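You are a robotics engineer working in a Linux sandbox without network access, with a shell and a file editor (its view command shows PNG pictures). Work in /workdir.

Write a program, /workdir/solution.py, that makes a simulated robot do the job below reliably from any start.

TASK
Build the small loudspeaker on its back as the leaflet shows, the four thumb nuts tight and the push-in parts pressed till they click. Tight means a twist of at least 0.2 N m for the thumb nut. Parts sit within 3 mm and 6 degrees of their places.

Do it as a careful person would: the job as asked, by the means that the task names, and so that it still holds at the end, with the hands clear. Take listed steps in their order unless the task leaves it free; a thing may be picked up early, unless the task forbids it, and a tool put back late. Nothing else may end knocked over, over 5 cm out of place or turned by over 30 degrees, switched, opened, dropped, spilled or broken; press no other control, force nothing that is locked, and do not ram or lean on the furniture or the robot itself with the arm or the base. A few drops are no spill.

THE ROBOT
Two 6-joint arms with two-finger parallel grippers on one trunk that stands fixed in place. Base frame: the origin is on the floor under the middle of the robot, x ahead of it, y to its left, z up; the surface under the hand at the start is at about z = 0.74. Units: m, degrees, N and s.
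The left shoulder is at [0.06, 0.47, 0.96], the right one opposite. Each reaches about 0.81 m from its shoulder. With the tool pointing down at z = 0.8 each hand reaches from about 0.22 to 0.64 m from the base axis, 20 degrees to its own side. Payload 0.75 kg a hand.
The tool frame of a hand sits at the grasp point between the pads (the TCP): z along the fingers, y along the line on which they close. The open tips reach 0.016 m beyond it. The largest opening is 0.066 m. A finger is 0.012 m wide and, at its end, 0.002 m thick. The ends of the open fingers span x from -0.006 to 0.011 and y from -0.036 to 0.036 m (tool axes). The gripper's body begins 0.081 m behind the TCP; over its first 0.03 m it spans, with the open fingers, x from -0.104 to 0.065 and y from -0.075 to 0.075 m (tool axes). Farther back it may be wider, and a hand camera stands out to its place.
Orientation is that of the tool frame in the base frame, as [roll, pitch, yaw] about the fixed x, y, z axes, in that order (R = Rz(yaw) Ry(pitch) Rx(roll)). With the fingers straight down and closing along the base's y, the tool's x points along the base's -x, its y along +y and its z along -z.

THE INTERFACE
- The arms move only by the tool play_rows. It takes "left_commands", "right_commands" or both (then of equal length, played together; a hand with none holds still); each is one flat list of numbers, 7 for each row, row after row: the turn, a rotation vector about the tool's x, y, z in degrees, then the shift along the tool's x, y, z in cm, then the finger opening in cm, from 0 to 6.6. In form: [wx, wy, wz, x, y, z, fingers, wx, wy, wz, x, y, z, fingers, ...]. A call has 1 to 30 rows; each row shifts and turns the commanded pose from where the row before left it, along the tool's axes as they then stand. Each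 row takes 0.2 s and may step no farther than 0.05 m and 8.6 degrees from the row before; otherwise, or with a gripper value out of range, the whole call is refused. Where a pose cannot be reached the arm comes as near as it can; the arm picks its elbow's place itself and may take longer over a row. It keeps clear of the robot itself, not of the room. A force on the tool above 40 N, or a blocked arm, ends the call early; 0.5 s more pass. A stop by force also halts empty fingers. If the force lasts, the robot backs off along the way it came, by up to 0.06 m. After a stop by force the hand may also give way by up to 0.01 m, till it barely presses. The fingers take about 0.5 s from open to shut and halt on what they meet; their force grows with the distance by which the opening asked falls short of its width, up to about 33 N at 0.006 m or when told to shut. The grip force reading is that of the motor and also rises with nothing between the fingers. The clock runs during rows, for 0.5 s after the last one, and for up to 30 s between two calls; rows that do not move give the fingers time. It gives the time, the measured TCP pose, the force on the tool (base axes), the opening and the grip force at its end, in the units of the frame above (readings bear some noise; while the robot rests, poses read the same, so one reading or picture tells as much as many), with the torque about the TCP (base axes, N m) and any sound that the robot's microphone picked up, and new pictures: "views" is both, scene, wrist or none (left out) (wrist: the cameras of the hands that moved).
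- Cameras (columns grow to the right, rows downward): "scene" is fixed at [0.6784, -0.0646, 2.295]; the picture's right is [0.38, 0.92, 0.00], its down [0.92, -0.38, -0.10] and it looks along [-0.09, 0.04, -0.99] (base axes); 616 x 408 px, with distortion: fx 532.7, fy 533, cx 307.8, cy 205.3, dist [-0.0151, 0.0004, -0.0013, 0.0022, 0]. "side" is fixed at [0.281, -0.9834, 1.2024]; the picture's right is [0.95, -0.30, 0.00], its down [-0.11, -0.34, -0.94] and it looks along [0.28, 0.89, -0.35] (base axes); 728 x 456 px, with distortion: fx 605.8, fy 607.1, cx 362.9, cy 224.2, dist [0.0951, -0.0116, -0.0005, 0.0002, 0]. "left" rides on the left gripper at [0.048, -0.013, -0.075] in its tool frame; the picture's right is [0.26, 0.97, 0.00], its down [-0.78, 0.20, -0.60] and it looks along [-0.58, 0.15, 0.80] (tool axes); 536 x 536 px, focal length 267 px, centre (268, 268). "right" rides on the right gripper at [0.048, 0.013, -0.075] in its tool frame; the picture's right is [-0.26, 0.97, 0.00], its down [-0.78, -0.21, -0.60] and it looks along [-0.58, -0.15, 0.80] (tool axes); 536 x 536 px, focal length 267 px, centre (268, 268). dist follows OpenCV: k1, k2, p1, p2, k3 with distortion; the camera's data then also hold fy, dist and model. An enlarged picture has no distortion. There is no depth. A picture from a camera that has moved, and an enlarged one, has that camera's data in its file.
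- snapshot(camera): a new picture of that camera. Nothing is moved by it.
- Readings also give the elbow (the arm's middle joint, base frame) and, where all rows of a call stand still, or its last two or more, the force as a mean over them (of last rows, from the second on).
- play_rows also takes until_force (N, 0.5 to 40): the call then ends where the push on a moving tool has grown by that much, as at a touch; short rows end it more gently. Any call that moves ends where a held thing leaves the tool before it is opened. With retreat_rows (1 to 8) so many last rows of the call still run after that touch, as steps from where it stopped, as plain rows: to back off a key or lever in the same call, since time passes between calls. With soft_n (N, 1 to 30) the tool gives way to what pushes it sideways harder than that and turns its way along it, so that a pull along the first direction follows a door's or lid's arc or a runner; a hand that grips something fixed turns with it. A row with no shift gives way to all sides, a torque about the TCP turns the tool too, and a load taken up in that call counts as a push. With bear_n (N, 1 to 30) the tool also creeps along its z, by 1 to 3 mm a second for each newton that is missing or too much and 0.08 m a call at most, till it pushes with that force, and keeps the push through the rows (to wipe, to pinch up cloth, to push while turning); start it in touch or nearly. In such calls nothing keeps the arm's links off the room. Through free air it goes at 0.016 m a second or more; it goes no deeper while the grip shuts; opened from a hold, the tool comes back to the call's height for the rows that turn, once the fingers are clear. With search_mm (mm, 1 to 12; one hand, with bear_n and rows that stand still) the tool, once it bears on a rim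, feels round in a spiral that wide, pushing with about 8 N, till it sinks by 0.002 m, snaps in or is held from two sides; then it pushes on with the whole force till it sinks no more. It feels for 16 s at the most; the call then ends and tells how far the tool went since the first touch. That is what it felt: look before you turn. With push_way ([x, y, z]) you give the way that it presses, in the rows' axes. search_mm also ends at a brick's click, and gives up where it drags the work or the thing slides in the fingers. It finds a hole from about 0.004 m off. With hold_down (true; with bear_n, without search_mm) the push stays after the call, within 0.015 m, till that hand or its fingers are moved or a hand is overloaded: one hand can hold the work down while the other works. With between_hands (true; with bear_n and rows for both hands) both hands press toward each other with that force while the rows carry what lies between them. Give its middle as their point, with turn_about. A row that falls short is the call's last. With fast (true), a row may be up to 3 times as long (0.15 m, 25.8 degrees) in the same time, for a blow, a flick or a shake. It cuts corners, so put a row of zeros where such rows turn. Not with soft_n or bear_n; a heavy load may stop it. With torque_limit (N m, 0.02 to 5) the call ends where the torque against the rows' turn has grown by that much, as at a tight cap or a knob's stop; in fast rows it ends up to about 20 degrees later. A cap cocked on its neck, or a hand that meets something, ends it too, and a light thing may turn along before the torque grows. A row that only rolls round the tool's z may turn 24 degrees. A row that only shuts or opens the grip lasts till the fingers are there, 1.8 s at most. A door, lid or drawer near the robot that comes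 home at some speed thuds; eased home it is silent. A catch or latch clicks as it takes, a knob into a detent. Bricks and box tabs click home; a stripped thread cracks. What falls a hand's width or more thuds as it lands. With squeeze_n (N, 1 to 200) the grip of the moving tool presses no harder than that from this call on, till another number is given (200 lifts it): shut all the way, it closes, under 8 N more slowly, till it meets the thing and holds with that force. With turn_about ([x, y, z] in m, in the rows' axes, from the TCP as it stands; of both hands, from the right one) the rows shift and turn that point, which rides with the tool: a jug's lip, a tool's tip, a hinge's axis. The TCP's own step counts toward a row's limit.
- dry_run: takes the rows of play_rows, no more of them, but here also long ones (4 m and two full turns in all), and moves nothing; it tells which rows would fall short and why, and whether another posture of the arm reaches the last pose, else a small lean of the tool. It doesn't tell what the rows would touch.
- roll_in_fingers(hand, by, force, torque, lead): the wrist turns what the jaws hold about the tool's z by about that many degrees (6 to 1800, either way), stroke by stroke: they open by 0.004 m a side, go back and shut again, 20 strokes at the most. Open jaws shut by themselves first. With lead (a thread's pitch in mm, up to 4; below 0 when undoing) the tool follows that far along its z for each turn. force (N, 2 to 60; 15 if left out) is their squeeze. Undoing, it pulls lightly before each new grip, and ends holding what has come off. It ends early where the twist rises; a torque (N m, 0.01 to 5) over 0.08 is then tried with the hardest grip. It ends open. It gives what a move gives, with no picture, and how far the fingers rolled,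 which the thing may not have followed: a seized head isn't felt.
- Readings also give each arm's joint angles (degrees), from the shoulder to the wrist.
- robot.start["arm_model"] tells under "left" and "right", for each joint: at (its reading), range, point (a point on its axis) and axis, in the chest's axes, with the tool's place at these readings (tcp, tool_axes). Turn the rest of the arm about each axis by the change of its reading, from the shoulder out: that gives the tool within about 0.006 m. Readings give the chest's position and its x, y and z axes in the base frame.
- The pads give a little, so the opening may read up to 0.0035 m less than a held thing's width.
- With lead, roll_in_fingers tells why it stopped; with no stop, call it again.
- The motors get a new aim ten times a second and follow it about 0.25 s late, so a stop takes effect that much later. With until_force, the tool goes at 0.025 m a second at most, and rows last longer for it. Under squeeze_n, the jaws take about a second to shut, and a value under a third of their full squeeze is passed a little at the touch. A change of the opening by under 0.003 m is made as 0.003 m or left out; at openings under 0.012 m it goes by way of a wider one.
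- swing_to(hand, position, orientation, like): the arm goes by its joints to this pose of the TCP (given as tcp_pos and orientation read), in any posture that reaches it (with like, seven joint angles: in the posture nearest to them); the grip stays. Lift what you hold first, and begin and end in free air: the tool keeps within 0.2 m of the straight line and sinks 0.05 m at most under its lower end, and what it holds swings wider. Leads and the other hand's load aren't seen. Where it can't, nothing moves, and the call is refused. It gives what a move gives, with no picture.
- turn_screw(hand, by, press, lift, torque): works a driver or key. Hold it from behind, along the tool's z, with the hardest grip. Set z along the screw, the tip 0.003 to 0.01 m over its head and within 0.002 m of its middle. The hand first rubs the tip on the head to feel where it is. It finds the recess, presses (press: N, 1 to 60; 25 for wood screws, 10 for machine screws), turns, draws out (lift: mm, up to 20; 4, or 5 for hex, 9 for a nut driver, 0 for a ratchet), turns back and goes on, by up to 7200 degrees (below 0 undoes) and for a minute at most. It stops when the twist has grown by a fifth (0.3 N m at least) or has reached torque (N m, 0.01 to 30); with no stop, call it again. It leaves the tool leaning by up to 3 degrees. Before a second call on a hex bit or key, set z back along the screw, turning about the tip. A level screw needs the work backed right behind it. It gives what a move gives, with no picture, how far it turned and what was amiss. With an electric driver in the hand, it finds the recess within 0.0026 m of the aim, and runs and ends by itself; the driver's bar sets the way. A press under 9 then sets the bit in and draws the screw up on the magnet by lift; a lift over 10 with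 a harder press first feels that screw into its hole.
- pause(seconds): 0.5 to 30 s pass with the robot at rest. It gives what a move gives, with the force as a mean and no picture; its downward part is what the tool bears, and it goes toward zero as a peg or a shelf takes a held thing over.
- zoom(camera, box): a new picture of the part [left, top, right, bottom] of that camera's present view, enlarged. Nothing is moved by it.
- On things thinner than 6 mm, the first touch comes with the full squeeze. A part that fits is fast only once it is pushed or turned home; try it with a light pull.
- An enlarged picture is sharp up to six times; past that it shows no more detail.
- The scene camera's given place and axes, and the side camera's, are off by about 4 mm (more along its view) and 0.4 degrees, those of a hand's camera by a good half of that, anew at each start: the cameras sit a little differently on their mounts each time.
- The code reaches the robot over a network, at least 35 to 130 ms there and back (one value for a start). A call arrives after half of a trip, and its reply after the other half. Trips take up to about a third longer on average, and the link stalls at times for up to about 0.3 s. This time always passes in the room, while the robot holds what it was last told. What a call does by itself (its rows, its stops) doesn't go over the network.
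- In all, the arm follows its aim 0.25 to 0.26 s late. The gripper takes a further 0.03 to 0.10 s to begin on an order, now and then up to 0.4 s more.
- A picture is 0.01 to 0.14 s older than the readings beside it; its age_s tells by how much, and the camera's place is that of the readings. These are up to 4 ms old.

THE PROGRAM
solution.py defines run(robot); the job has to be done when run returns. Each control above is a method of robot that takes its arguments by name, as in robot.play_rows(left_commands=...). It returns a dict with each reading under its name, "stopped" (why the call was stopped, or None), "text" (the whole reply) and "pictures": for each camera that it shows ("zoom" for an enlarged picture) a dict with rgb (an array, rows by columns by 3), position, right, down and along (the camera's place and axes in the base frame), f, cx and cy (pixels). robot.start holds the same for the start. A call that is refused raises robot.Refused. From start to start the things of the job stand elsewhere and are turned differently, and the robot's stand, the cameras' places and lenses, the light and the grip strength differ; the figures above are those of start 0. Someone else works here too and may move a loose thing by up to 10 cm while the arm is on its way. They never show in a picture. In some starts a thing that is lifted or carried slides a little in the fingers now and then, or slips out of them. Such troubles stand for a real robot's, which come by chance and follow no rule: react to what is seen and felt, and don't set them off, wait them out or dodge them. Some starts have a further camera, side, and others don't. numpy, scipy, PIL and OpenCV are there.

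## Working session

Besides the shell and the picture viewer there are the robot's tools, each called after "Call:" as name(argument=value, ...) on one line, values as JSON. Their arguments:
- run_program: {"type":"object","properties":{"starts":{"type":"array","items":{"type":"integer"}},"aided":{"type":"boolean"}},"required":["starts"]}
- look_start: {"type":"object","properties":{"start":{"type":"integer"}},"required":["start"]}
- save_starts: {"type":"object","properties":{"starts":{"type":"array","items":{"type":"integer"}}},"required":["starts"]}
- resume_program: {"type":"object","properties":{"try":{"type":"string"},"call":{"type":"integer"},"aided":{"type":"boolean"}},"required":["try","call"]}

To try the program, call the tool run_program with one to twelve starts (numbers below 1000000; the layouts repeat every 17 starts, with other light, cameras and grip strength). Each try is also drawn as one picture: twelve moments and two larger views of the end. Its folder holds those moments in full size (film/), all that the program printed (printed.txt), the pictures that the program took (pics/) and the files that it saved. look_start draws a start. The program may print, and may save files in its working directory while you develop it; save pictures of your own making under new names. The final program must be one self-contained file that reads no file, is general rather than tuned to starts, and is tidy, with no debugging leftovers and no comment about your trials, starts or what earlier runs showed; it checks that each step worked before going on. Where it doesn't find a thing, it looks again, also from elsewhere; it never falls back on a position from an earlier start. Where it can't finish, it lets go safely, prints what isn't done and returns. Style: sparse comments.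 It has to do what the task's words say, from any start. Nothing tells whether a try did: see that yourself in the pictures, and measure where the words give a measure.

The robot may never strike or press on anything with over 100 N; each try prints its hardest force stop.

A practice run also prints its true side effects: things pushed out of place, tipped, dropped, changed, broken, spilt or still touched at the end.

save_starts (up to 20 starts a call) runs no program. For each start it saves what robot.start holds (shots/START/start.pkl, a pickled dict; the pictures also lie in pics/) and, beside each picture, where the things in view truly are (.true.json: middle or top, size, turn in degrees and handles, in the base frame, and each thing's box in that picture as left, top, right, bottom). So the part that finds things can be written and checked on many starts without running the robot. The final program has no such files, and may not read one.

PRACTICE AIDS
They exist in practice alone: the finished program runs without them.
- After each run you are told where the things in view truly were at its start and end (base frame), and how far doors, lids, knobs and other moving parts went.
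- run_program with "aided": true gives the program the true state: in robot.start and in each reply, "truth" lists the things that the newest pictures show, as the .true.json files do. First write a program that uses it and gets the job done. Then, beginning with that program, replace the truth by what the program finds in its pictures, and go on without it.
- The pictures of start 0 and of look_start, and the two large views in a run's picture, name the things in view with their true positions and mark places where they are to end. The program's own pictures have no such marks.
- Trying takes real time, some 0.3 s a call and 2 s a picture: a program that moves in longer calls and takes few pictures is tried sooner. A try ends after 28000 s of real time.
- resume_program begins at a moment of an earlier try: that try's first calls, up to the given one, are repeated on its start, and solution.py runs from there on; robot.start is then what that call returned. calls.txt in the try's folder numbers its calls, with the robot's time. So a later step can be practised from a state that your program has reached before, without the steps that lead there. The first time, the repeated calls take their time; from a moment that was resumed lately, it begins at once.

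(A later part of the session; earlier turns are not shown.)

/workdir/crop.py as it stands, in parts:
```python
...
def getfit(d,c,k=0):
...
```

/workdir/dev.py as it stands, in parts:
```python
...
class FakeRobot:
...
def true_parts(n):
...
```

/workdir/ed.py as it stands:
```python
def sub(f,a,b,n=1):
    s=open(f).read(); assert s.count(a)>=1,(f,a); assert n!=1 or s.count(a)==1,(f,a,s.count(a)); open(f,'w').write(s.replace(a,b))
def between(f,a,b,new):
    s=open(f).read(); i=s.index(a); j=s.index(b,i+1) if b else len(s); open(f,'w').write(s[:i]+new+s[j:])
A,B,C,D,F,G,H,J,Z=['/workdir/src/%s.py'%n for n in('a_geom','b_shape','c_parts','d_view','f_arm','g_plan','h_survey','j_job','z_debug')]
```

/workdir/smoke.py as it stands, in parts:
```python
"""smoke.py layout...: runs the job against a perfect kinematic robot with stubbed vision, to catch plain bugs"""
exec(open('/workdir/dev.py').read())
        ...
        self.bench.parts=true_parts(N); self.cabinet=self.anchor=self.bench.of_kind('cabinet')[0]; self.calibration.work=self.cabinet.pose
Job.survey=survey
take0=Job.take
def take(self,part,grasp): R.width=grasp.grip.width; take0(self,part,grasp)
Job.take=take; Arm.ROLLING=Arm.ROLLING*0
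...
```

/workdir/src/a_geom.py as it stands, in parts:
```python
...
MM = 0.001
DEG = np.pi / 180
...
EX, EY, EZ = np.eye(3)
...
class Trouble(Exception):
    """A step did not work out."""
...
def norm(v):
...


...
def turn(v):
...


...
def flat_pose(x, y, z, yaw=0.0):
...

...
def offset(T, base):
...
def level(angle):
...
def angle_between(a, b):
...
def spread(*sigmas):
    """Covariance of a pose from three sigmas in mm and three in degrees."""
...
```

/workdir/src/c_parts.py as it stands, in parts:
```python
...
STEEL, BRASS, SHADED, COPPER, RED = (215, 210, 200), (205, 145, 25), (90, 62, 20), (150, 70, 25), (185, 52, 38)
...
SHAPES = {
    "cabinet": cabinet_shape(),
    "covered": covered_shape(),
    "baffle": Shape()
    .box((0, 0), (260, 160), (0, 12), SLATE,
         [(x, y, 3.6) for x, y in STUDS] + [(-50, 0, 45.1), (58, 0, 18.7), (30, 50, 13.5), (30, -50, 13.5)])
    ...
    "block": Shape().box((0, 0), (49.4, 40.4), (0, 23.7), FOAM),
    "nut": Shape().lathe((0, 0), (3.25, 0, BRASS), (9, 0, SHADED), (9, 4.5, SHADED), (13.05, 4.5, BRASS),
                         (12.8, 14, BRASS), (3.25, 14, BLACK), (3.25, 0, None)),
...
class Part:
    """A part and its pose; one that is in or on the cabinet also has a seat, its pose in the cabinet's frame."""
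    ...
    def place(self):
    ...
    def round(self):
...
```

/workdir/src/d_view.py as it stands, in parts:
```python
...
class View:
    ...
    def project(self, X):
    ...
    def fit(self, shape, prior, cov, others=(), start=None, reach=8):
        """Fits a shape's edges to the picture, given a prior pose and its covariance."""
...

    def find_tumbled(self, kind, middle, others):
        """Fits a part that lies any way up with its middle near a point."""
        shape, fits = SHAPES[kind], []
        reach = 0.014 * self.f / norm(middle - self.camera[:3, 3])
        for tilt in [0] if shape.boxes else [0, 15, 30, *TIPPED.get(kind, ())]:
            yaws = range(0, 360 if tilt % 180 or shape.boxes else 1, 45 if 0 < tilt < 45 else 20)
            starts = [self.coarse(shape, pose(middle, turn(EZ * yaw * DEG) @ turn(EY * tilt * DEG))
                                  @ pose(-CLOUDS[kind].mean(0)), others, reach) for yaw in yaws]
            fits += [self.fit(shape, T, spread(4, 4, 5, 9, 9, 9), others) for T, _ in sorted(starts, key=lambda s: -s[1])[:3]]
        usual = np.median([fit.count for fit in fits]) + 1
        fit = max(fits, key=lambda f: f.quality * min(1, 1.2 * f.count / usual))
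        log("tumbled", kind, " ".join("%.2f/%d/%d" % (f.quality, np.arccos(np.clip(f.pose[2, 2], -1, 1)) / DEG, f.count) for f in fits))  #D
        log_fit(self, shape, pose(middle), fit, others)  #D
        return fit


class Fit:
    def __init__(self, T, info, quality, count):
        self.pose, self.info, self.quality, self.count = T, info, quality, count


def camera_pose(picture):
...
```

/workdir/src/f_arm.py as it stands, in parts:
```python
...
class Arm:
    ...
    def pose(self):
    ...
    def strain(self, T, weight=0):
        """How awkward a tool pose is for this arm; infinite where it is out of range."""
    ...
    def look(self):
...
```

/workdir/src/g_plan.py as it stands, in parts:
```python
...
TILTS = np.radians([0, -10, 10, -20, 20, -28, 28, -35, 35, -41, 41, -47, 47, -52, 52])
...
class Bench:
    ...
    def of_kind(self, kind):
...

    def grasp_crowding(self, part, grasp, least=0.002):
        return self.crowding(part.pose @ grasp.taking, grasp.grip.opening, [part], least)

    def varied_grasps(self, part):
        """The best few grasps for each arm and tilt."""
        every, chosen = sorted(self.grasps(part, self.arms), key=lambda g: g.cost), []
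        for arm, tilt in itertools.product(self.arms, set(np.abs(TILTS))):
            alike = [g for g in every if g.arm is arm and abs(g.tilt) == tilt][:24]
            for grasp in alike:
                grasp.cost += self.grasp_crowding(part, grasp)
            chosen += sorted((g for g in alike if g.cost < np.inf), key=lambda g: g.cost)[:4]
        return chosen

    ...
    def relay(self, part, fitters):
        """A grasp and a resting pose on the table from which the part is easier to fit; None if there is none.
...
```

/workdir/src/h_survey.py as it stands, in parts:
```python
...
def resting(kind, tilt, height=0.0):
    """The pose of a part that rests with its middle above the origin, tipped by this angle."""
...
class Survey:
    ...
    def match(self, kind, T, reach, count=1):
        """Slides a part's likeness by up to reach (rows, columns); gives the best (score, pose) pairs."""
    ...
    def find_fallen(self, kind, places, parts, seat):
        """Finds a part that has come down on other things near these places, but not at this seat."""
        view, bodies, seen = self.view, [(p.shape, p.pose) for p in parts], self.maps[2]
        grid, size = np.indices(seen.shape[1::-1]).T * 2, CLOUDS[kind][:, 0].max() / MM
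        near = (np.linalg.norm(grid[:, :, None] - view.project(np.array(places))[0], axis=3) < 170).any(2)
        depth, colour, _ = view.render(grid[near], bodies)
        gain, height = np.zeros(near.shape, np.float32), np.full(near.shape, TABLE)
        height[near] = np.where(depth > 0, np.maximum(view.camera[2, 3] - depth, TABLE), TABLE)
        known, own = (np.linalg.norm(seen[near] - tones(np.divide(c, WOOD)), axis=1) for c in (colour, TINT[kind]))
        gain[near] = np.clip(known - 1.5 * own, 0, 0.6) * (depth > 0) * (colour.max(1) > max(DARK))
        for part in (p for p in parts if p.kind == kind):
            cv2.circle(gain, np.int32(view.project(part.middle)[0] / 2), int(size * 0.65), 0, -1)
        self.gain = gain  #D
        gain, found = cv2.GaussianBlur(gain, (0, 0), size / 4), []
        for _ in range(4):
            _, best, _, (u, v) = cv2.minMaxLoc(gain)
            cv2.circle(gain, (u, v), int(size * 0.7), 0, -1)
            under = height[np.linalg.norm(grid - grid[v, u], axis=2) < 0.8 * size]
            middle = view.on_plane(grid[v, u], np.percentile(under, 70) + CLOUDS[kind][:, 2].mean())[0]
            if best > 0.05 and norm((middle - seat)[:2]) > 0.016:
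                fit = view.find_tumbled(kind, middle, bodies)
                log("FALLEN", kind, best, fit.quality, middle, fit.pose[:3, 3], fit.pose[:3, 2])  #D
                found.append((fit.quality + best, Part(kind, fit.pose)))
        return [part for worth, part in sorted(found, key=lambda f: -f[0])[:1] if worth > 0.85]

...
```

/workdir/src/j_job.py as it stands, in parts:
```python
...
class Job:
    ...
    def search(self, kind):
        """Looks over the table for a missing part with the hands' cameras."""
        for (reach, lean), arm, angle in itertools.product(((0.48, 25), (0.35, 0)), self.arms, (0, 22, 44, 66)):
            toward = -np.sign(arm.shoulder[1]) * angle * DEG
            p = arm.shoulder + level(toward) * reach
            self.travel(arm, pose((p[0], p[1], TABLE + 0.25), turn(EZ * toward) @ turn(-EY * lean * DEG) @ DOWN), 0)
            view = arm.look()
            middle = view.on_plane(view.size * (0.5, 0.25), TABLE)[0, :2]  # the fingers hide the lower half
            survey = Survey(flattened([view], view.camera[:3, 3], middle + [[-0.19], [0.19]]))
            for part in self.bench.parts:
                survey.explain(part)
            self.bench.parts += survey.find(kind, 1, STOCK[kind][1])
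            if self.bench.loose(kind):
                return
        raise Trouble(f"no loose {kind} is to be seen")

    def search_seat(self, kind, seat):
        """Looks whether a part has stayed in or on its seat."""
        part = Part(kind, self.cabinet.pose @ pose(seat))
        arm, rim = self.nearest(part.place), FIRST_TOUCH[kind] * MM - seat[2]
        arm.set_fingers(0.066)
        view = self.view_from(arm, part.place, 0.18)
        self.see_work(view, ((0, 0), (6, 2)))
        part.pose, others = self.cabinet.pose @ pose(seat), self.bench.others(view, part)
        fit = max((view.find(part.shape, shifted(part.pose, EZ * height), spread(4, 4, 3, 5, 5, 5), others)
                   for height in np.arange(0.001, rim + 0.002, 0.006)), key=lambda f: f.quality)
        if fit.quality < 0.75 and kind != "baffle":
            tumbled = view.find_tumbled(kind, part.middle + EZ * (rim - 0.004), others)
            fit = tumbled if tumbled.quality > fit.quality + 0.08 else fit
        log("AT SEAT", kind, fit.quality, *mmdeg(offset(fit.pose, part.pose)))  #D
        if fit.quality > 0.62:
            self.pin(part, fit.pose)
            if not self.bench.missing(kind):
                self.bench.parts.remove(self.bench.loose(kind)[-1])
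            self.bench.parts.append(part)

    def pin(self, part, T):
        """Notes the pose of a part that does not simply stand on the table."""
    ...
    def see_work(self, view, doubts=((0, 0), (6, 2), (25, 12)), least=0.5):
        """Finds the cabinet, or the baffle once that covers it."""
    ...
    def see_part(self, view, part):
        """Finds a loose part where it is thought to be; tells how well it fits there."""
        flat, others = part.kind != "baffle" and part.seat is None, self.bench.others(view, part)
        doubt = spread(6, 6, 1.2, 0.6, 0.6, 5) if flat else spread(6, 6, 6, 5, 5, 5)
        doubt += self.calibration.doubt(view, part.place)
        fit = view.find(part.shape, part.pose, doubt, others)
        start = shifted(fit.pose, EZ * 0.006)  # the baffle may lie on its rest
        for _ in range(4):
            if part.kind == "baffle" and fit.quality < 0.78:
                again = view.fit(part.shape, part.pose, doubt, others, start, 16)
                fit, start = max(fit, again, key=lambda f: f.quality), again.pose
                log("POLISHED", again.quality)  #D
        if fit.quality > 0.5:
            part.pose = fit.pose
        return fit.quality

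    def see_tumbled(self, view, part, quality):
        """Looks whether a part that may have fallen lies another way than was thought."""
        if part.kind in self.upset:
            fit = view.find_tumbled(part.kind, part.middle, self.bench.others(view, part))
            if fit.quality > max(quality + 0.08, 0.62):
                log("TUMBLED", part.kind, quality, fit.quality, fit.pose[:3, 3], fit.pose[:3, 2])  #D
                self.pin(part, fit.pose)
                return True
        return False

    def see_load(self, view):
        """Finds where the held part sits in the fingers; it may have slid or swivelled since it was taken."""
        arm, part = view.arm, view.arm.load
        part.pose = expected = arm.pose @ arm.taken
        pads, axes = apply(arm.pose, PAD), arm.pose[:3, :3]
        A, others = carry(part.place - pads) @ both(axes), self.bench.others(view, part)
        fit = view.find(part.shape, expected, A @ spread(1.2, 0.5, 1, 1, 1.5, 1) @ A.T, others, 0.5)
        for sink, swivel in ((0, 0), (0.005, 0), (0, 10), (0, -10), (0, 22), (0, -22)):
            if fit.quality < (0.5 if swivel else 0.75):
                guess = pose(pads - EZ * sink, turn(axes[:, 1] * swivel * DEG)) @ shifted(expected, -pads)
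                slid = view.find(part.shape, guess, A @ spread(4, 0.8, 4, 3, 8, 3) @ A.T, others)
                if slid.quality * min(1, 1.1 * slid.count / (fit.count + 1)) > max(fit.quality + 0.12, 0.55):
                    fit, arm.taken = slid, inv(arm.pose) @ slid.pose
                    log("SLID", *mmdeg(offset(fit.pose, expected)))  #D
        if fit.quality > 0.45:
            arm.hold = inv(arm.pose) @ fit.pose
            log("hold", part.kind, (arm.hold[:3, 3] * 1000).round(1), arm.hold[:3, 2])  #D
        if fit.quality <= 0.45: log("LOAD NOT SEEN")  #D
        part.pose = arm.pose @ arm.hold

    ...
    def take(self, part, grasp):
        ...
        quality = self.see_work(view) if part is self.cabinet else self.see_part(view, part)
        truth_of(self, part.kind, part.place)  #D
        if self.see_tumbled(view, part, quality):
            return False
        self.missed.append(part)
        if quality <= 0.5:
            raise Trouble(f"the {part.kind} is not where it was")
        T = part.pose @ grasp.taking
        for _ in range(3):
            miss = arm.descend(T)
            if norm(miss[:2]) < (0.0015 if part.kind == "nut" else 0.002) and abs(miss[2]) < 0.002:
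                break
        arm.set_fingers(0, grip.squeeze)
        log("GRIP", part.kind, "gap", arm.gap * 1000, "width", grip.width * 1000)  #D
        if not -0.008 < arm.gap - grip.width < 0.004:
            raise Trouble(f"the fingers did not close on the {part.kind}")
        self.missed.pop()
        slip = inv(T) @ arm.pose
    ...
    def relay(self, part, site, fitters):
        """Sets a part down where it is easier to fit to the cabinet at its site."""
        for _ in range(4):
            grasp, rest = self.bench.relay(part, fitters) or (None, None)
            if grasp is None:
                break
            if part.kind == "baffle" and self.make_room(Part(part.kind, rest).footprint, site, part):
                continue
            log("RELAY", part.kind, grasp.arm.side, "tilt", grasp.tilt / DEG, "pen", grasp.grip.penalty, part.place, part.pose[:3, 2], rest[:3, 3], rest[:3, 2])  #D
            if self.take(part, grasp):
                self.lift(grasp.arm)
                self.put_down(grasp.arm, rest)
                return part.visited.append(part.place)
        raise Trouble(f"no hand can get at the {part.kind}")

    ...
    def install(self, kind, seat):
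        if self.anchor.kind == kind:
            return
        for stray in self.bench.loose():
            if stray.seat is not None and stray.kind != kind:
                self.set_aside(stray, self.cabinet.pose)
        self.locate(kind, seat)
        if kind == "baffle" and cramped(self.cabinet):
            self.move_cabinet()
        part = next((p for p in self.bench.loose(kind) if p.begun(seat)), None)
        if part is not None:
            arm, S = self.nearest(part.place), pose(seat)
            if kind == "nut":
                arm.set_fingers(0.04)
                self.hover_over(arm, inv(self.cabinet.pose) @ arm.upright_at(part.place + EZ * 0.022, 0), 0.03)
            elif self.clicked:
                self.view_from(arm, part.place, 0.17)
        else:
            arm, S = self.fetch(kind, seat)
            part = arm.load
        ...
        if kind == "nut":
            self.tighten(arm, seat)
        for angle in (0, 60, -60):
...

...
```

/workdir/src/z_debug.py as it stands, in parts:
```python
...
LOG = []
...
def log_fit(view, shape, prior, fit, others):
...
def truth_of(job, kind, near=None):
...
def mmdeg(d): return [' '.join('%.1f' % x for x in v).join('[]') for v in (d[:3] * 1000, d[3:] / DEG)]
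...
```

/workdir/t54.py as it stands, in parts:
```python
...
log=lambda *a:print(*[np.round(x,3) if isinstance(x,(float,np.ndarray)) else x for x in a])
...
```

View /tmp/m.png

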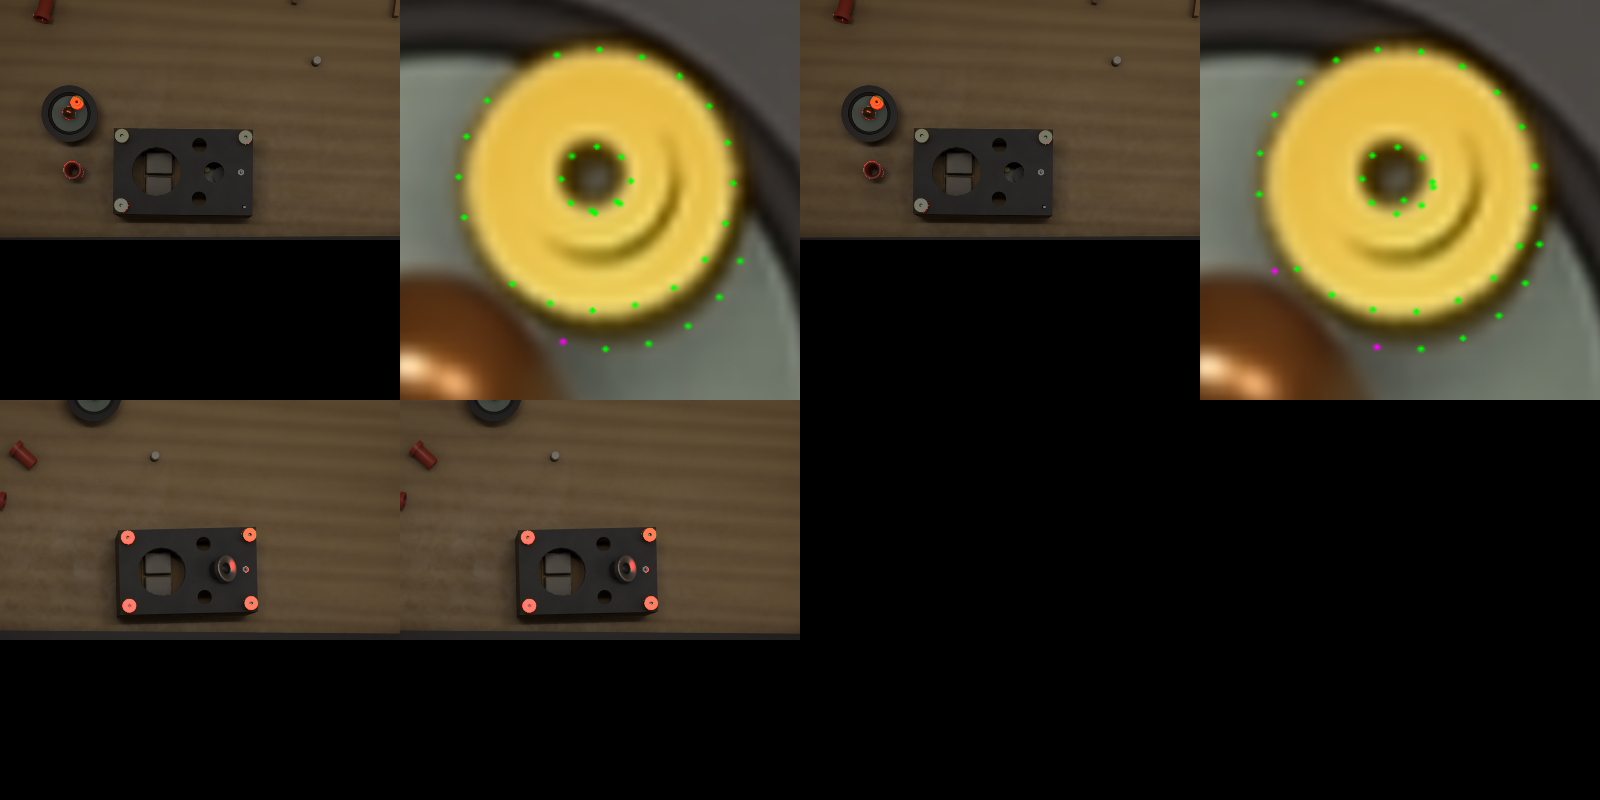

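```bash
cd /workdir && python3 - <<'E'
from ed import *
sub(H,'''        for part in (p for p in parts if p.kind == kind):
            cv2.circle(gain, np.int32(view.project(part.middle)[0] / 2), int(size * 0.65), 0, -1)
''','''        for part in (p for p in parts if p.kind in (kind, "nut")):
            cv2.circle(gain, np.int32(view.project(part.middle)[0] / 2), int(part.cloud[:, 0].max() / MM * 0.65), 0, -1)
''')
sub(H,'known - 1.5 * own','known - 1.2 * own')
sub(H,'int(size * 0.7), 0, -1)','int(size * 0.9), 0, -1)')
sub(H,'''        for _ in range(4):
            _, best, _, (u, v)''','''        for _ in range(3):
            _, best, _, (u, v)''')
sub(C,'(9, 0, SHADED), (9, 4.5, SHADED), (13.05','(9, 0, SHADED), (9, 4.5, BRASS), (13.05')
E
python3 t54.py | cut -c1-200 | head -22; cat > t55.py <<'E'
"""tumbled test on hand views taken just before a grip: false alarms"""
exec(open('/workdir/crop.py').read().split("if __name__")[0])
import re,random
kinds=sys.argv[1].split(','); random.seed(1); cases=[]
for d in sorted(glob.glob('runs/036_start*')):
    L=open(d+'/log.txt').read().splitlines(); last=None
    for l in L:
        m=re.match(r'(\d+) fit \d+ (\w+) q',l)
        if m: last=(int(m[1]),m[2])
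        if ' GRIP ' in l and last and last[1] in kinds: cases.append((d,)+last)
random.shuffle(cases)
for d,c,kind in cases[:int(sys.argv[2])]:
    v,F=getfit(d,c); others=[(SHAPES[k],T) for k,T in F['others']]; p=Part(kind,F['pose'])
    q=v.fit(p.shape,F['pose'],spread(6,6,1.2,.6,.6,5),others).quality; LOG.clear()
    f=v.find_tumbled(kind,p.middle,others)
    print(d[-8:],c,kind,'tilt %d'%(np.arccos(p.pose[2,2])/DEG),'plain %.2f (%.2f) tumbled %.2f'%(q,F['quality'],f.quality),'angle %d'%(angle_between(f.pose[:3,2],p.pose[:3,2])/DEG),'ALARM'*(f.quality>q+.08),' '.join(LOG[0].split()[-4:]))
E
python3 t55.py nut 24
```

```text
tumbled nut 0.90/1/41 1.00/14/20 0.94/11/36 0.97/8/33 0.76/28/33 0.70/33/37 0.78/26/37 0.61/89/23 0.57/90/42 0.54/85/40 0.92/176/40
FALLEN nut 0.498 0.97 [0.431 0.258 0.791] [0.43  0.256 0.785] [ 0.127 -0.063  0.99 ]
tumbled nut 0.29/1/24 0.16/16/15 0.36/15/11 0.50/13/10 0.56/26/9 0.50/29/10 0.32/31/14 0.25/85/16 0.37/89/15 0.40/86/20 0.65/179/28
FALLEN nut 0.096 0.655 [0.3   0.251 0.765] [0.293 0.258 0.771] [ 0.013 -0.006 -1.   ]
tumbled nut 0.58/4/39 0.69/14/26 0.60/17/35 0.64/15/33 0.49/26/37 0.67/22/33 0.60/28/35 0.50/83/36 0.33/90/27 0.45/86/31 0.58/173/45
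FALLEN nut 0.096 0.667 [0.407 0.259 0.805] [0.413 0.269 0.799] [-0.334 -0.183  0.925]
time 8.294853925704956
tumbled nut 0.90/1/41 0.95/14/22 0.94/11/36 0.89/9/38 0.76/28/33 0.70/32/37 0.78/26/37 0.65/89/23 0.54/91/40 0.56/85/39 0.92/175/40
FALLEN nut 0.498 0.944 [0.431 0.258 0.791] [0.431 0.258 0.785] [ 0.12  -0.151  0.981]
tumbled nut 0.62/2/31 0.38/12/21 0.38/15/8 0.38/14/8 0.50/30/8 0.50/30/8 0.31/25/16 0.42/90/15 0.25/85/16 0.45/87/20 0.68/179/27
FALLEN nut 0.099 0.68 [0.3   0.251 0.765] [0.293 0.258 0.771] [ 0.009 -0.003 -1.   ]
tumbled nut 0.60/6/41 0.62/16/29 0.60/16/35 0.64/15/33 0.49/26/37 0.60/28/35 0.67/22/33 0.47/84/33 0.34/90/27 0.38/86/32 0.53/173/46
FALLEN nut 0.099 0.667 [0.407 0.259 0.805] [0.413 0.269 0.799] [-0.33  -0.184  0.926]
time 7.758190155029297
tumbled tweeter 0.44/3/98 0.47/13/95 0.46/11/93 0.47/16/102 0.98/32/114 0.55/23/103 0.56/27/106 0.50/76/95 0.46/74/93 0.34/76/60 0.45/174/131
FALLEN tweeter 0.124 0.976 [ 0.303 -0.019  0.85 ] [0.296 0.007 0.826] [ 0.045 -0.535  0.844]
time 3.1888833045959473
tumbled tweeter 0.44/2/98 0.46/13/95 0.46/12/96 0.39/16/99 0.97/32/112 0.54/24/104 0.52/28/105 0.51/76/95 0.46/76/92 0.32/77/59 0.44/174/133
FALLEN tweeter 0.124 0.975 [ 0.301 -0.019  0.85 ] [0.296 0.007 0.826] [ 0.047 -0.54   0.84 ]
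time 3.4708354473114014
0 0.4491085535466014 ['[-0.7 -0.8 -3.3]', '[2.6 -0.4 0.0]']
0.003 0.4879887852267953 ['[0.9 0.9 -8.3]', '[3.7 -1.5 -0.0]']
start116 288 nut tilt 0 plain 0.95 (0.93) tumbled 1.00 angle 0  0.27/84/78 0.35/87/75 0.31/84/80 0.98/176/52
start120 247 nut tilt 0 plain 0.93 (0.89) tumbled 0.92 angle 2  0.45/93/57 0.53/81/82 0.46/83/86 0.70/174/95
start105 267 nut tilt 0 plain 0.93 (0.93) tumbled 1.00 angle 3  0.41/85/79 0.48/85/54 0.61/74/66 0.65/175/91
start112 268 nut tilt 0 plain 0.97 (0.89) tumbled 0.99 angle 4  0.52/76/69 0.32/90/54 0.27/87/54 0.64/177/88
start119 455 nut tilt 0 plain 0.89 (0.88) tumbled 0.97 angle 3 ALARM 0.40/87/72 0.34/92/89 0.52/75/75 0.67/175/90
start115 406 nut tilt 89 plain 0.75 (0.78) tumbled 0.76 angle 0  0.76/90/75 0.76/89/76 0.67/89/85 0.41/170/74
start119 74 nut tilt 0 plain 0.85 (0.85) tumbled 0.90 angle 3  0.60/84/87 0.46/91/90 0.52/90/92 0.67/175/90
start111 236 nut tilt 0 plain 0.86 (0.88) tumbled 0.96 angle 2 ALARM 0.55/83/82 0.54/80/77 0.46/88/109 0.73/176/88
start119 285 nut tilt 0 plain 0.88 (0.88) tumbled 1.00 angle 14 ALARM 0.48/90/54 0.41/85/82 0.47/82/49 0.83/173/54
start109 379 nut tilt 0 plain 0.90 (0.89) tumbled 0.94 angle 2  0.61/82/83 0.54/78/80 0.38/83/75 0.64/176/100
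start116 183 nut tilt 0 plain 0.90 (0.84) tumbled 0.90 angle 0  0.52/92/80 0.55/89/82 0.50/88/82 0.49/176/130
start111 219 nut tilt 0 plain 0.88 (0.88) tumbled 0.94 angle 1  0.55/87/82 0.44/87/80 0.48/83/83 0.39/173/124
start124 316 nut tilt 0 plain 0.92 (0.92) tumbled 0.96 angle 2  0.34/89/77 0.47/88/54 0.36/83/87 0.71/177/84
start108 267 nut tilt 0 plain 0.90 (0.89) tumbled 0.94 angle 2  0.40/87/105 0.42/90/57 0.43/91/84 0.71/176/83
start113 253 nut tilt 0 plain 0.92 (0.92) tumbled 0.89 angle 2  0.40/88/88 0.21/91/78 0.41/87/90 0.65/177/95
start119 216 nut tilt 0 plain 0.97 (0.96) tumbled 0.99 angle 2  0.41/76/75 0.48/76/73 0.47/77/70 0.87/171/47
start124 386 nut tilt 0 plain 0.87 (0.84) tumbled 0.84 angle 3  0.38/87/90 0.45/89/92 0.40/89/55 0.65/175/91
start113 367 nut tilt 0 plain 0.96 (0.96) tumbled 0.95 angle 2  0.51/75/77 0.25/92/56 0.44/81/85 0.65/175/93
start105 312 nut tilt 0 plain 0.90 (0.91) tumbled 0.91 angle 0  0.54/86/82 0.51/87/81 0.54/82/79 0.43/179/125
start118 397 nut tilt 0 plain 1.00 (1.00) tumbled 1.00 angle 16  0.50/89/54 0.31/86/54 0.41/92/54 0.96/173/53
start111 279 nut tilt 0 plain 0.97 (0.96) tumbled 0.97 angle 2  0.37/87/75 0.39/85/55 0.62/74/66 0.66/175/86
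start113 294 nut tilt 0 plain 0.77 (0.79) tumbled 0.84 angle 1  0.45/94/83 0.47/94/83 0.45/85/82 0.37/175/130
start119 394 nut tilt 0 plain 0.84 (0.76) tumbled 0.91 angle 1  0.42/92/80 0.39/87/79 0.43/91/79 0.37/174/128
start115 312 nut tilt 0 plain 0.91 (0.94) tumbled 0.94 angle 2  0.54/90/73 0.38/89/47 0.43/92/48 0.60/178/90
```

```bash
cd /workdir && python3 - <<'E'
from ed import *
sub(D,'''        usual = np.median([fit.count for fit in fits]) + 1
        fit = max(fits, key=lambda f: f.quality * min(1, 1.2 * f.count / usual))
''','''        fit = max(fits, key=lambda f: f.evidence)
''')
sub(D,'''        self.pose, self.info, self.quality, self.count = T, info, quality, count
''','''        self.pose, self.info, self.quality, self.count = T, info, quality, count
        self.evidence = count * (quality - 0.5)
''')
sub(D,'''    def find_tumbled(self, kind, middle, others):
        """Fits a part that lies any way up with its middle near a point."""
''','''    def find_tumbled(self, kind, middle, others, rival=None):
        """Fits a part that lies any way up with its middle near a point; a rival fit has to be clearly beaten."""
''')
sub(D,'''        log_fit(self, shape, pose(middle), fit, others)  #D
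        return fit
''','''        log_fit(self, shape, pose(middle), fit, others)  #D
        if rival is None:
            return fit
        differs = rival.quality < 0.6 or angle_between(fit.pose[:3, 2], rival.pose[:3, 2]) > 18 * DEG
        return fit if differs and fit.quality > 0.62 and fit.evidence > 1.15 * rival.evidence + 3 else rival
''')
sub(J,'''            tumbled = view.find_tumbled(kind, part.middle + EZ * (rim - 0.004), others)
            fit = tumbled if tumbled.quality > fit.quality + 0.08 else fit
''','''            fit = view.find_tumbled(kind, part.middle + EZ * (rim - 0.004), others, fit)
''')
between(J,'''        if fit.quality > 0.5:
            part.pose = fit.pose
        return fit.quality
''','    def see_load','''        if part.kind in self.upset:
            tumbled = view.find_tumbled(part.kind, part.middle, others, fit)
            if tumbled is not fit:
                log("TUMBLED", part.kind, fit.quality, fit.count, tumbled.quality, tumbled.count, tumbled.pose[:3, 3], tumbled.pose[:3, 2])  #D
                self.pin(part, tumbled.pose)
                return True
        if fit.quality > 0.5:
            part.pose = fit.pose
        return fit.quality > 0.5

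''')
sub(J,'''        """Finds a loose part where it is thought to be; tells how well it fits there."""
''','''        """Finds a loose part near where it is thought to be; one that has fallen may lie any way up."""
''')
sub(J,'''        view = arm.look()
        quality = self.see_work(view) if part is self.cabinet else self.see_part(view, part)
        truth_of(self, part.kind, part.place)  #D
        if self.see_tumbled(view, part, quality):
            return False
        self.missed.append(part)
        if quality <= 0.5:
            raise Trouble(f"the {part.kind} is not where it was")
        T = part.pose @ grasp.taking
''','''        view = arm.look()
        seen = self.see_work(view) if part is self.cabinet else self.see_part(view, part)
        truth_of(self, part.kind, part.place)  #D
        T = part.pose @ grasp.taking
        if part.seat is not None and (norm(offset(T, aimed)[3:]) > 14 * DEG or arm.strain(T) == np.inf):
            return False
        self.missed.append(part)
        if not seen:
            raise Trouble(f"the {part.kind} is not where it was")
''')
sub('t55.py','''    q=v.fit(p.shape,F['pose'],spread(6,6,1.2,.6,.6,5),others).quality; LOG.clear()
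    f=v.find_tumbled(kind,p.middle,others)
''','''    r=v.fit(p.shape,F['pose'],spread(6,6,1.2,.6,.6,5),others); q=r.quality; LOG.clear()
    f=v.find_tumbled(kind,p.middle,others,r)
''')
sub('t55.py',"'ALARM'*(f.quality>q+.08),' '.join(LOG[0].split()[-4:]))","'n',r.count,'ALARM'*(f is not r),' '.join(x for x in LOG[0].split()[3:] if float(x[:4])>.65))")
E
(python3 t55.py nut 30 > /tmp/a.txt &  python3 t55.py knob,vent,tweeter 40 > /tmp/b.txt; wait); grep -c . /tmp/a.txt /tmp/b.txt; grep ALARM /tmp/a.txt /tmp/b.txt | cut -c1-230; grep knob /tmp/b.txt | cut -c1-200 | head -8
```

```text
/tmp/a.txt:30
/tmp/b.txt:40
start109 599 knob tilt 0 plain 0.95 (0.93) tumbled 0.95 angle 0 n 70  0.94/0/70 0.94/0/70 0.94/0/68 0.95/0/71 0.67/88/66
start116 556 knob tilt 0 plain 0.96 (0.96) tumbled 0.96 angle 0 n 46  0.98/1/46 0.96/1/47 0.98/1/46 0.98/1/46 0.79/21/38
start118 657 knob tilt 0 plain 1.00 (1.00) tumbled 1.00 angle 0 n 46  1.00/0/46 0.98/0/46 1.00/0/45 0.98/0/46 0.82/23/32
start111 572 knob tilt 0 plain 1.00 (1.00) tumbled 1.00 angle 0 n 49  1.00/1/49 1.00/1/49 1.00/1/49 1.00/1/49
start116 55 knob tilt 0 plain 1.00 (0.97) tumbled 1.00 angle 0 n 49  1.00/1/49 1.00/1/49 1.00/0/49 1.00/1/49 0.70/80/60
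start109 615 knob tilt 0 plain 1.00 (1.00) tumbled 1.00 angle 0 n 47  1.00/1/47 1.00/1/49 1.00/1/48 1.00/1/48 0.69/17/50 0.78/26/27
start112 563 knob tilt 0 plain 0.98 (0.98) tumbled 0.98 angle 0 n 46  0.98/0/45 0.98/0/45 0.84/3/45 1.00/0/43
start105 607 knob tilt 0 plain 1.00 (1.00) tumbled 1.00 angle 0 n 46  1.00/0/46 1.00/0/46 1.00/0/46 1.00/0/46 0.67/23/41
```

```bash
cd /workdir && python3 - <<'E'
s=open('smoke.py').read()
s=s.replace("Job.survey=survey","""        if os.environ.get('UPSET'):
            B=self.bench
            for kind,k,tilt in (('nut',0,180),('nut',1,90),('knob',0,180),('vent',0,180),('tweeter',0,int(os.environ['UPSET']))):
                p=B.of_kind(kind)[k]; p.pose=flat_pose(*p.place[:2],0,1.)@resting(kind,tilt)
            p=B.of_kind('nut')[2]; w=B.of_kind('woofer')[0]; self.pin(p,pose(w.place+(.024,-.012,.0575),turn(EY*168*DEG)))
Job.survey=survey""")
s=s.replace("[:3]))","[:3])); print('\\n'.join(l[:190] for l in LOG if 'RELAY' in l and os.environ.get('UPSET')))")
open('smoke.py','w').write(s)
E
(UPSET=77 python3 smoke.py 5 > /tmp/a.txt 2>&1 & UPSET=180 python3 smoke.py 12 > /tmp/b.txt 2>&1; wait); cat /tmp/a.txt /tmp/b.txt
```

```text
Not done (no hand can get at the nut): board, block, block, baffle, nut, nut, nut, nut, tweeter, woofer, vent, vent, knob
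troubles 6 cpu 19
5 time 27 calls 20 pics 8
20 TROUBLE no hand can get at the nut ['Traceback (most recent call last):', '  File "<string>", line 612, in persist', '  File "<string>", line 351, in move_cabinet', '  File "<string>", line 285, in make_room', '  File "<string>", line 291, in set_aside']
20 TROUBLE no hand can get at the nut ['Traceback (most recent call last):', '  File "<string>", line 612, in persist', '  File "<string>", line 351, in move_cabinet', '  File "<string>", line 285, in make_room', '  File "<string>", line 291, in set_aside']
20 TROUBLE no hand can get at the nut ['Traceback (most recent call last):', '  File "<string>", line 612, in persist', '  File "<string>", line 351, in move_cabinet', '  File "<string>", line 285, in make_room', '  File "<string>", line 291, in set_aside']

Not done (the board could not be brought within reach): board, block, block, baffle, nut, nut, nut, nut, tweeter, woofer, vent, vent, knob
troubles 6 cpu 90
12 time 472 calls 382 pics 60
59 TROUBLE no hand can get at the nut ['Traceback (most recent call last):', '  File "<string>", line 612, in persist', '  File "<string>", line 579, in install', '  File "<string>", line 291, in set_aside']
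122 TROUBLE the board could not be brought within reach ['Traceback (most recent call last):', '  File "<string>", line 612, in persist', '  File "<string>", line 592, in install']
185 TROUBLE the board could not be brought within reach ['Traceback (most recent call last):', '  File "<string>", line 612, in persist', '  File "<string>", line 592, in install']
31 RELAY nut left tilt 47.0 pen 0.0 [0.3  0.34 0.8 ] [ 0.15  0.14 -0.98] [0.42 0.49 0.75] [-0.09 -1.   -0.  ]
38 RELAY nut left tilt 47.0 pen 0.0 [0.3  0.34 0.8 ] [ 0.15  0.14 -0.98] [0.42 0.49 0.75] [-0.09 -1.   -0.  ]
45 RELAY nut left tilt 47.0 pen 0.0 [0.3  0.34 0.8 ] [ 0.15  0.14 -0.98] [0.42 0.49 0.75] [-0.09 -1.   -0.  ]
52 RELAY nut left tilt 47.0 pen 0.0 [0.3  0.34 0.8 ] [ 0.15  0.14 -0.98] [0.42 0.49 0.75] [-0.09 -1.   -0.  ]
```

```bash
cd /workdir && python3 - <<'E'
from ed import *
sub(J,"if stray.seat is not None and stray.kind != kind:","if stray.seat is not None and stray.kind != kind and (np.abs(stray.seat[:2, 3]) < (0.14, 0.09)).all():")
sub(J,'''        if part.seat is not None and (norm(offset(T, aimed)[3:]) > 14 * DEG or arm.strain(T) == np.inf):
''','''        if part.seat is not None and (norm(offset(T, aimed)[3:]) > 14 * DEG or arm.strain(T) == np.inf):
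            log("REPLAN", *mmdeg(offset(T, aimed)), arm.strain(T))  #D
''')
s=open('smoke.py').read().replace("if 'RELAY' in l and","if ('RELAY' in l or 'REPLAN' in l) and"); open('smoke.py','w').write(s)
E
cat > t56.py <<'E'
exec(open('/workdir/dev.py').read())
log=lambda *a:None; log_call=log
R=FakeRobot(5); job=Job(R); B=job.bench; B.parts=true_parts(5); job.cabinet=B.of_kind('cabinet')[0]
w=B.of_kind('woofer')[0]; print('woofer',w.place)
rng=np.random.default_rng(0)
for tilt in (168,12):
  for a in range(0,360,60):
    p=B.of_kind('nut')[2]; d=level(a*DEG); Rr=turn(np.cross(d,EZ)*-(-12)*DEG)@turn(EY*(np.pi if tilt>90 else 0))
    job.pin(p,pose(w.place+d*.026+EZ*.0525,Rr)@pose(-EZ*.007)); t=time.time()
    G=B.varied_grasps(p); plan=B.relay(p,job.arms)
    print(tilt,a,len(G),sorted({(round(g.tilt/DEG),g.grip.penalty) for g in G}),plan and (round(plan[0].tilt/DEG),round(plan[0].cost,1),plan[1][:3,3],plan[1][:3,2]),round(time.time()-t,1))
E
python3 t56.py; UPSET=180 python3 smoke.py 12
```

```text
woofer [0.42 0.27 0.74]
168 0 0 [] None 1.2
168 60 0 [] None 1.2
168 120 0 [] None 1.1
168 180 0 [] None 1.2
168 240 0 [] None 1.2
168 300 0 [] None 1.2
12 0 2 [(0, 3)] (0, np.float64(5.5), array([0.51, 0.34, 0.74]), array([0., 0., 1.])) 1.0
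12 60 0 [] None 0.8
12 120 0 [] None 0.8
12 180 0 [] None 0.9
12 240 0 [] None 0.9
12 300 2 [(0, 3)] (0, np.float64(5.5), array([0.3 , 0.24, 0.74]), array([ 0., -0.,  1.])) 1.0
Not done (the board could not be brought within reach): board, block, block, baffle, nut, nut, nut, nut, tweeter, woofer, vent, vent, knob
troubles 6 cpu 7
12 time 510 calls 410 pics 64
87 TROUBLE the board could not be brought within reach ['Traceback (most recent call last):', '  File "<string>", line 613, in persist', '  File "<string>", line 593, in install']
150 TROUBLE the board could not be brought within reach ['Traceback (most recent call last):', '  File "<string>", line 613, in persist', '  File "<string>", line 593, in install']
213 TROUBLE the board could not be brought within reach ['Traceback (most recent call last):', '  File "<string>", line 613, in persist', '  File "<string>", line 593, in install']
```

```bash
cd /workdir && python3 - <<'E'
from ed import *
sub('smoke.py','take0(self,part,grasp)','return take0(self,part,grasp)')
sub(G,'''        for arm, tilt in itertools.product(self.arms, set(np.abs(TILTS))):
            alike = [g for g in every if g.arm is arm and abs(g.tilt) == tilt][:24]
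            for grasp in alike:
                grasp.cost += self.grasp_crowding(part, grasp)
''','''        count, least = (24, 0.002) if part.seat is None else (96, -0.003)  # what has fallen may lie in a tight spot
        for arm, tilt in itertools.product(self.arms, set(np.abs(TILTS))):
            alike = [g for g in every if g.arm is arm and abs(g.tilt) == tilt][:count]
            for grasp in alike:
                grasp.cost += self.grasp_crowding(part, grasp, least)
''')
sub(G,'def grasp_crowding(self, part, grasp, least=0.002):','def grasp_crowding(self, part, grasp, least):')
E
python3 t56.py > /tmp/c.txt & UPSET=180 python3 smoke.py 12 > /tmp/b.txt; wait; UPSET=77 python3 smoke.py 5 > /tmp/a.txt; cat /tmp/c.txt /tmp/b.txt /tmp/a.txt | sed 's/np.float64//; s/array//g'
```

```text
woofer [0.42 0.27 0.74]
168 0 32 [(-20, 0.0), (0, 0.0), (0, 3), (10, 0.0), (20, 0.0), (28, 0.0), (35, 0.0), (41, 0.0), (47, 0.0), (52, 0.0)] (52, (11.3), ([0.51, 0.43, 0.75]), ([ 0.04, -1.  , -0.  ])) 8.2
168 60 32 [(-41, 0.0), (-35, 0.0), (-20, 0.0), (0, 0.0), (0, 3), (10, 0.0), (20, 0.0), (28, 0.0), (35, 0.0), (41, 0.0), (47, 0.0), (52, 0.0)] (52, (11.1), ([0.54, 0.36, 0.75]), ([ 0.04,  1.  , -0.  ])) 5.7
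168 120 32 [(-52, 0.0), (-47, 0.0), (-41, 0.0), (-35, 0.0), (-28, 0.0), (-10, 0.0), (0, 0.0), (0, 3), (20, 0.0), (28, 0.0), (35, 0.0), (41, 0.0), (47, 0.0)] (-52, (11.6), ([0.32, 0.37, 0.75]), ([ 0.38,  0.93, -0.  ])) 6.0
168 180 32 [(-52, 0.0), (-47, 0.0), (-35, 0.0), (-28, 0.0), (-20, 0.0), (-10, 0.0), (0, 3), (10, 0.0), (20, 0.0), (28, 0.0), (35, 0.0), (41, 0.0), (47, 0.0), (52, 0.0)] (-52, (11.8), ([0.53, 0.36, 0.75]), ([-0.04,  1.  , -0.  ])) 13.5
168 240 32 [(-52, 0.0), (-47, 0.0), (-41, 0.0), (-35, 0.0), (-28, 0.0), (-20, 0.0), (-10, 0.0), (0, 0.0), (0, 3), (20, 0.0), (35, 0.0), (41, 0.0)] (-52, (11.1), ([0.32, 0.37, 0.75]), ([-0.31, -0.95, -0.  ])) 7.1
168 300 32 [(-20, 0.0), (0, 0.0), (0, 3), (10, 0.0), (20, 0.0), (28, 0.0), (35, 0.0), (41, 0.0), (47, 0.0), (52, 0.0)] (47, (11.3), ([0.53, 0.4 , 0.75]), ([-0.04,  1.  , -0.  ])) 11.9
12 0 32 [(-28, 0.0), (-20, 0.0), (-10, 3), (0, 3), (10, 3), (20, 0.0), (28, 0.0), (35, 0.0), (41, 0.0), (47, 0.0), (52, 0.0)] (-10, (4.5), ([0.51, 0.34, 0.74]), ([0., 0., 1.])) 2.3
12 60 32 [(-41, 0.0), (-35, 0.0), (-28, 0.0), (-20, 0.0), (-10, 3), (0, 3), (10, 3), (20, 0.0), (28, 0.0), (35, 0.0), (41, 0.0), (47, 0.0), (52, 0.0)] (-10, (4.4), ([0.48, 0.36, 0.74]), ([0., 0., 1.])) 2.6
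12 120 32 [(-52, 0.0), (-47, 0.0), (-41, 0.0), (-35, 0.0), (-28, 0.0), (-20, 0.0), (-10, 3), (0, 3), (10, 3), (20, 0.0), (28, 0.0), (35, 0.0), (41, 0.0)] (10, (4.3), ([0.38, 0.37, 0.74]), ([-0.,  0.,  1.])) 2.2
12 180 32 [(-52, 0.0), (-47, 0.0), (-41, 0.0), (-35, 0.0), (-28, 0.0), (-20, 0.0), (-10, 3), (0, 3), (10, 3), (20, 0.0), (28, 0.0), (35, 0.0), (41, 0.0), (47, 0.0)] (10, (4.3), ([0.3 , 0.25, 0.74]), ([-0.,  0.,  1.])) 2.4
12 240 32 [(-52, 0.0), (-47, 0.0), (-41, 0.0), (-35, 0.0), (-28, 0.0), (-20, 0.0), (-10, 3), (0, 3), (10, 3), (20, 0.0), (28, 0.0), (35, 0.0), (41, 0.0), (47, 0.0)] (10, (4.4), ([0.3 , 0.24, 0.74]), ([-0., -0.,  1.])) 2.7
12 300 32 [(-28, 0.0), (-20, 0.0), (-10, 3), (0, 3), (10, 3), (20, 0.0), (28, 0.0), (35, 0.0), (41, 0.0), (47, 0.0), (52, 0.0)] (-10, (4.5), ([0.3 , 0.24, 0.74]), ([ 0., -0.,  1.])) 2.8
troubles 0 cpu 151
12 time 1005 calls 615 pics 129

72 RELAY block left tilt 0.0 pen 0.1 [0.3  0.3  0.74] [0. 0. 1.] [0.36 0.28 0.74] [0. 0. 1.]
129 RELAY nut left tilt 47.0 pen 0.0 [0.3  0.34 0.8 ] [ 0.15  0.14 -0.98] [0.35 0.31 0.75] [ 0.42  0.91 -0.  ]
144 RELAY nut left tilt 41.0 pen 0.0 [0.35 0.31 0.75] [ 0.42  0.91 -0.  ] [0.35 0.25 0.74] [-0. -0.  1.]
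244 RELAY nut right tilt 47.0 pen 0.0 [ 0.32 -0.2   0.75] [ 0.  0. -1.] [0.48 0.06 0.75] [ 0.13  0.99 -0.  ]
259 RELAY nut left tilt 41.0 pen 0.0 [0.48 0.05 0.75] [ 0.13  0.99 -0.  ] [0.48 0.23 0.74] [0. 0. 1.]
317 RELAY nut right tilt 0.0 pen 0.0 [ 0.56 -0.22  0.75] [0.54 0.84 0.  ] [ 0.5  -0.26  0.75] [-0.46  0.89  0.  ]
332 RELAY nut right tilt 41.0 pen 0.0 [ 0.5  -0.26  0.75] [-0.46  0.89  0.  ] [ 0.47 -0.29  0.74] [-0. -0.  1.]
387 RELAY tweeter left tilt 35.0 pen 0.0 [0.47 0.32 0.77] [ 0.  0. -1.] [0.47 0.31 0.76] [ 0.3   0.95 -0.  ]
403 RELAY tweeter left tilt 35.0 pen 0.0 [0.47 0.31 0.76] [ 0.3   0.95 -0.  ] [0.44 0.28 0.74] [-0. -0.  1.]
439 RELAY woofer left tilt 20.0 pen 0.0 [0.61 0.22 0.74] [0. 0. 1.] [0.53 0.27 0.74] [0. 0. 1.]
476 RELAY vent left tilt 35.0 pen 0.0 [0.4  0.38 0.75] [0.63 0.77 0.09] [0.4  0.39 0.74] [-0.  0.  1.]
512 RELAY vent left tilt 52.0 pen 1.5 [0.66 0.03 0.79] [ 0.  0. -1.] [0.5  0.22 0.76] [ 0.39  0.92 -0.  ]
526 RELAY vent left tilt 35.0 pen 0.0 [0.5  0.22 0.76] [ 0.39  0.92 -0.  ] [0.47 0.25 0.74] [-0. -0.  1.]
561 RELAY knob right tilt -47.0 pen 0.0 [ 0.64 -0.06  0.76] [ 0.  0. -1.] [ 0.52 -0.23  0.75] [ 0.3  -0.95 -0.  ]
576 RELAY knob right tilt 41.0 pen 0.0 [ 0.51 -0.23  0.75] [ 0.3  -0.95 -0.  ] [ 0.47 -0.24  0.74] [-0.  0.  1.]
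Not done (no hand can get at the nut): board, block, block, baffle, nut, nut, nut, nut, tweeter, woofer, vent, vent, knob
troubles 6 cpu 23
5 time 27 calls 20 pics 8
20 TROUBLE no hand can get at the nut ['Traceback (most recent call last):', '  File "<string>", line 613, in persist', '  File "<string>", line 352, in move_cabinet', '  File "<string>", line 286, in make_room', '  File "<string>", line 292, in set_aside']
20 TROUBLE no hand can get at the nut ['Traceback (most recent call last):', '  File "<string>", line 613, in persist', '  File "<string>", line 352, in move_cabinet', '  File "<string>", line 286, in make_room', '  File "<string>", line 292, in set_aside']
20 TROUBLE no hand can get at the nut ['Traceback (most recent call last):', '  File "<string>", line 613, in persist', '  File "<string>", line 352, in move_cabinet', '  File "<string>", line 286, in make_room', '  File "<string>", line 292, in set_aside']
```

```bash
cd /workdir && python3 - <<'E'
from ed import *
sub(G,'''        count, least = (24, 0.002) if part.seat is None else (96, -0.003)  # what has fallen may lie in a tight spot
        for arm, tilt in itertools.product(self.arms, set(np.abs(TILTS))):
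            alike = [g for g in every if g.arm is arm and abs(g.tilt) == tilt][:count]
            for grasp in alike:
                grasp.cost += self.grasp_crowding(part, grasp, least)
''','''        for arm, tilt in itertools.product(self.arms, set(np.abs(TILTS))):
            nested = part.seat is not None and tilt == 0  # the fingertips may have to touch what it has fallen on
            alike = [g for g in every if g.arm is arm and abs(g.tilt) == tilt][:96 if nested else 24]
            for grasp in alike:
                grasp.cost += self.grasp_crowding(part, grasp, -0.008 if nested else 0.002)
''')
sub(J,'''            if grasp is None:
                break
            if part.kind == "baffle" and''','''            if grasp is None:
                log("NO PLAN", part.kind, part.place, part.pose[:3, 2])  #D
                break
            if part.kind == "baffle" and''')
sub('t56.py','EZ*.0525','EZ*.048'); sub('t56.py','d*.026','d*.028')
sub('t56.py',"plan and (","plan and (round(angle_between((p.pose@plan[0].tool)[:3,1],d)/DEG),plan[0].grip.penalty,")
sub('smoke.py',"'REPLAN' in l","'PLAN' in l")
E
python3 t56.py > /tmp/c.txt & UPSET=77 python3 smoke.py 5 > /tmp/a.txt; wait; cat /tmp/c.txt /tmp/a.txt | sed 's/np.float64//; s/array//g' | cut -c1-200
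```

```text
woofer [0.42 0.27 0.74]
168 0 4 [(0, 0.0), (0, 3)] (90, 3, 0, (13.2), ([0.51, 0.34, 0.75]), ([-0., -0., -1.])) 49.7
168 60 4 [(0, 0.0), (0, 3)] (90, 3, 0, (13.1), ([0.48, 0.36, 0.75]), ([-0., -0., -1.])) 48.7
168 120 4 [(0, 0.0), (0, 3)] (90, 3, 0, (13.1), ([0.38, 0.37, 0.75]), ([ 0., -0., -1.])) 50.3
168 180 4 [(0, 0.0), (0, 3)] (90, 3, 0, (13.1), ([0.3 , 0.25, 0.75]), ([ 0., -0., -1.])) 49.0
168 240 4 [(0, 0.0), (0, 3)] (90, 3, 0, (13.1), ([0.3 , 0.24, 0.75]), ([ 0.,  0., -1.])) 48.9
168 300 4 [(0, 0.0), (0, 3)] (90, 3, 0, (13.2), ([0.3 , 0.24, 0.75]), ([-0., -0., -1.])) 50.9
12 0 4 [(0, 0.0), (0, 3)] (90, 3, 0, (9.5), ([0.51, 0.34, 0.74]), ([0., 0., 1.])) 1.4
12 60 4 [(0, 0.0), (0, 3)] (90, 3, 0, (9.4), ([0.48, 0.36, 0.74]), ([0., 0., 1.])) 1.3
12 120 4 [(0, 0.0), (0, 3)] (90, 3, 0, (9.4), ([0.38, 0.37, 0.74]), ([-0.,  0.,  1.])) 1.3
12 180 4 [(0, 0.0), (0, 3)] (90, 3, 0, (9.4), ([0.3 , 0.25, 0.74]), ([-0.,  0.,  1.])) 1.4
12 240 4 [(0, 0.0), (0, 3)] (90, 3, 0, (9.4), ([0.3 , 0.24, 0.74]), ([-0., -0.,  1.])) 1.4
12 300 4 [(0, 0.0), (0, 3)] (90, 3, 0, (9.5), ([0.3 , 0.24, 0.74]), ([ 0., -0.,  1.])) 1.4
Not done (no hand can get at the nut): board, block, block, baffle, nut, nut, nut, nut, tweeter, woofer, vent, vent, knob
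troubles 6 cpu 23
5 time 27 calls 20 pics 8
20 TROUBLE no hand can get at the nut ['Traceback (most recent call last):', '  File "<string>", line 614, in persist', '  File "<string>", line 353, in move_cabinet', '  File "<string>", line 286, in
20 TROUBLE no hand can get at the nut ['Traceback (most recent call last):', '  File "<string>", line 614, in persist', '  File "<string>", line 353, in move_cabinet', '  File "<string>", line 286, in
20 TROUBLE no hand can get at the nut ['Traceback (most recent call last):', '  File "<string>", line 614, in persist', '  File "<string>", line 353, in move_cabinet', '  File "<string>", line 286, in
20 NO PLAN nut [0.34 0.08 0.75] [ 0.  0. -1.]
20 NO PLAN nut [0.34 0.08 0.75] [ 0.  0. -1.]
20 NO PLAN nut [0.34 0.08 0.75] [ 0.  0. -1.]
20 NO PLAN nut [0.34 0.08 0.75] [ 0.  0. -1.]
20 NO PLAN nut [0.34 0.08 0.75] [ 0.  0. -1.]
20 NO PLAN nut [0.34 0.08 0.75] [ 0.  0. -1.]
```

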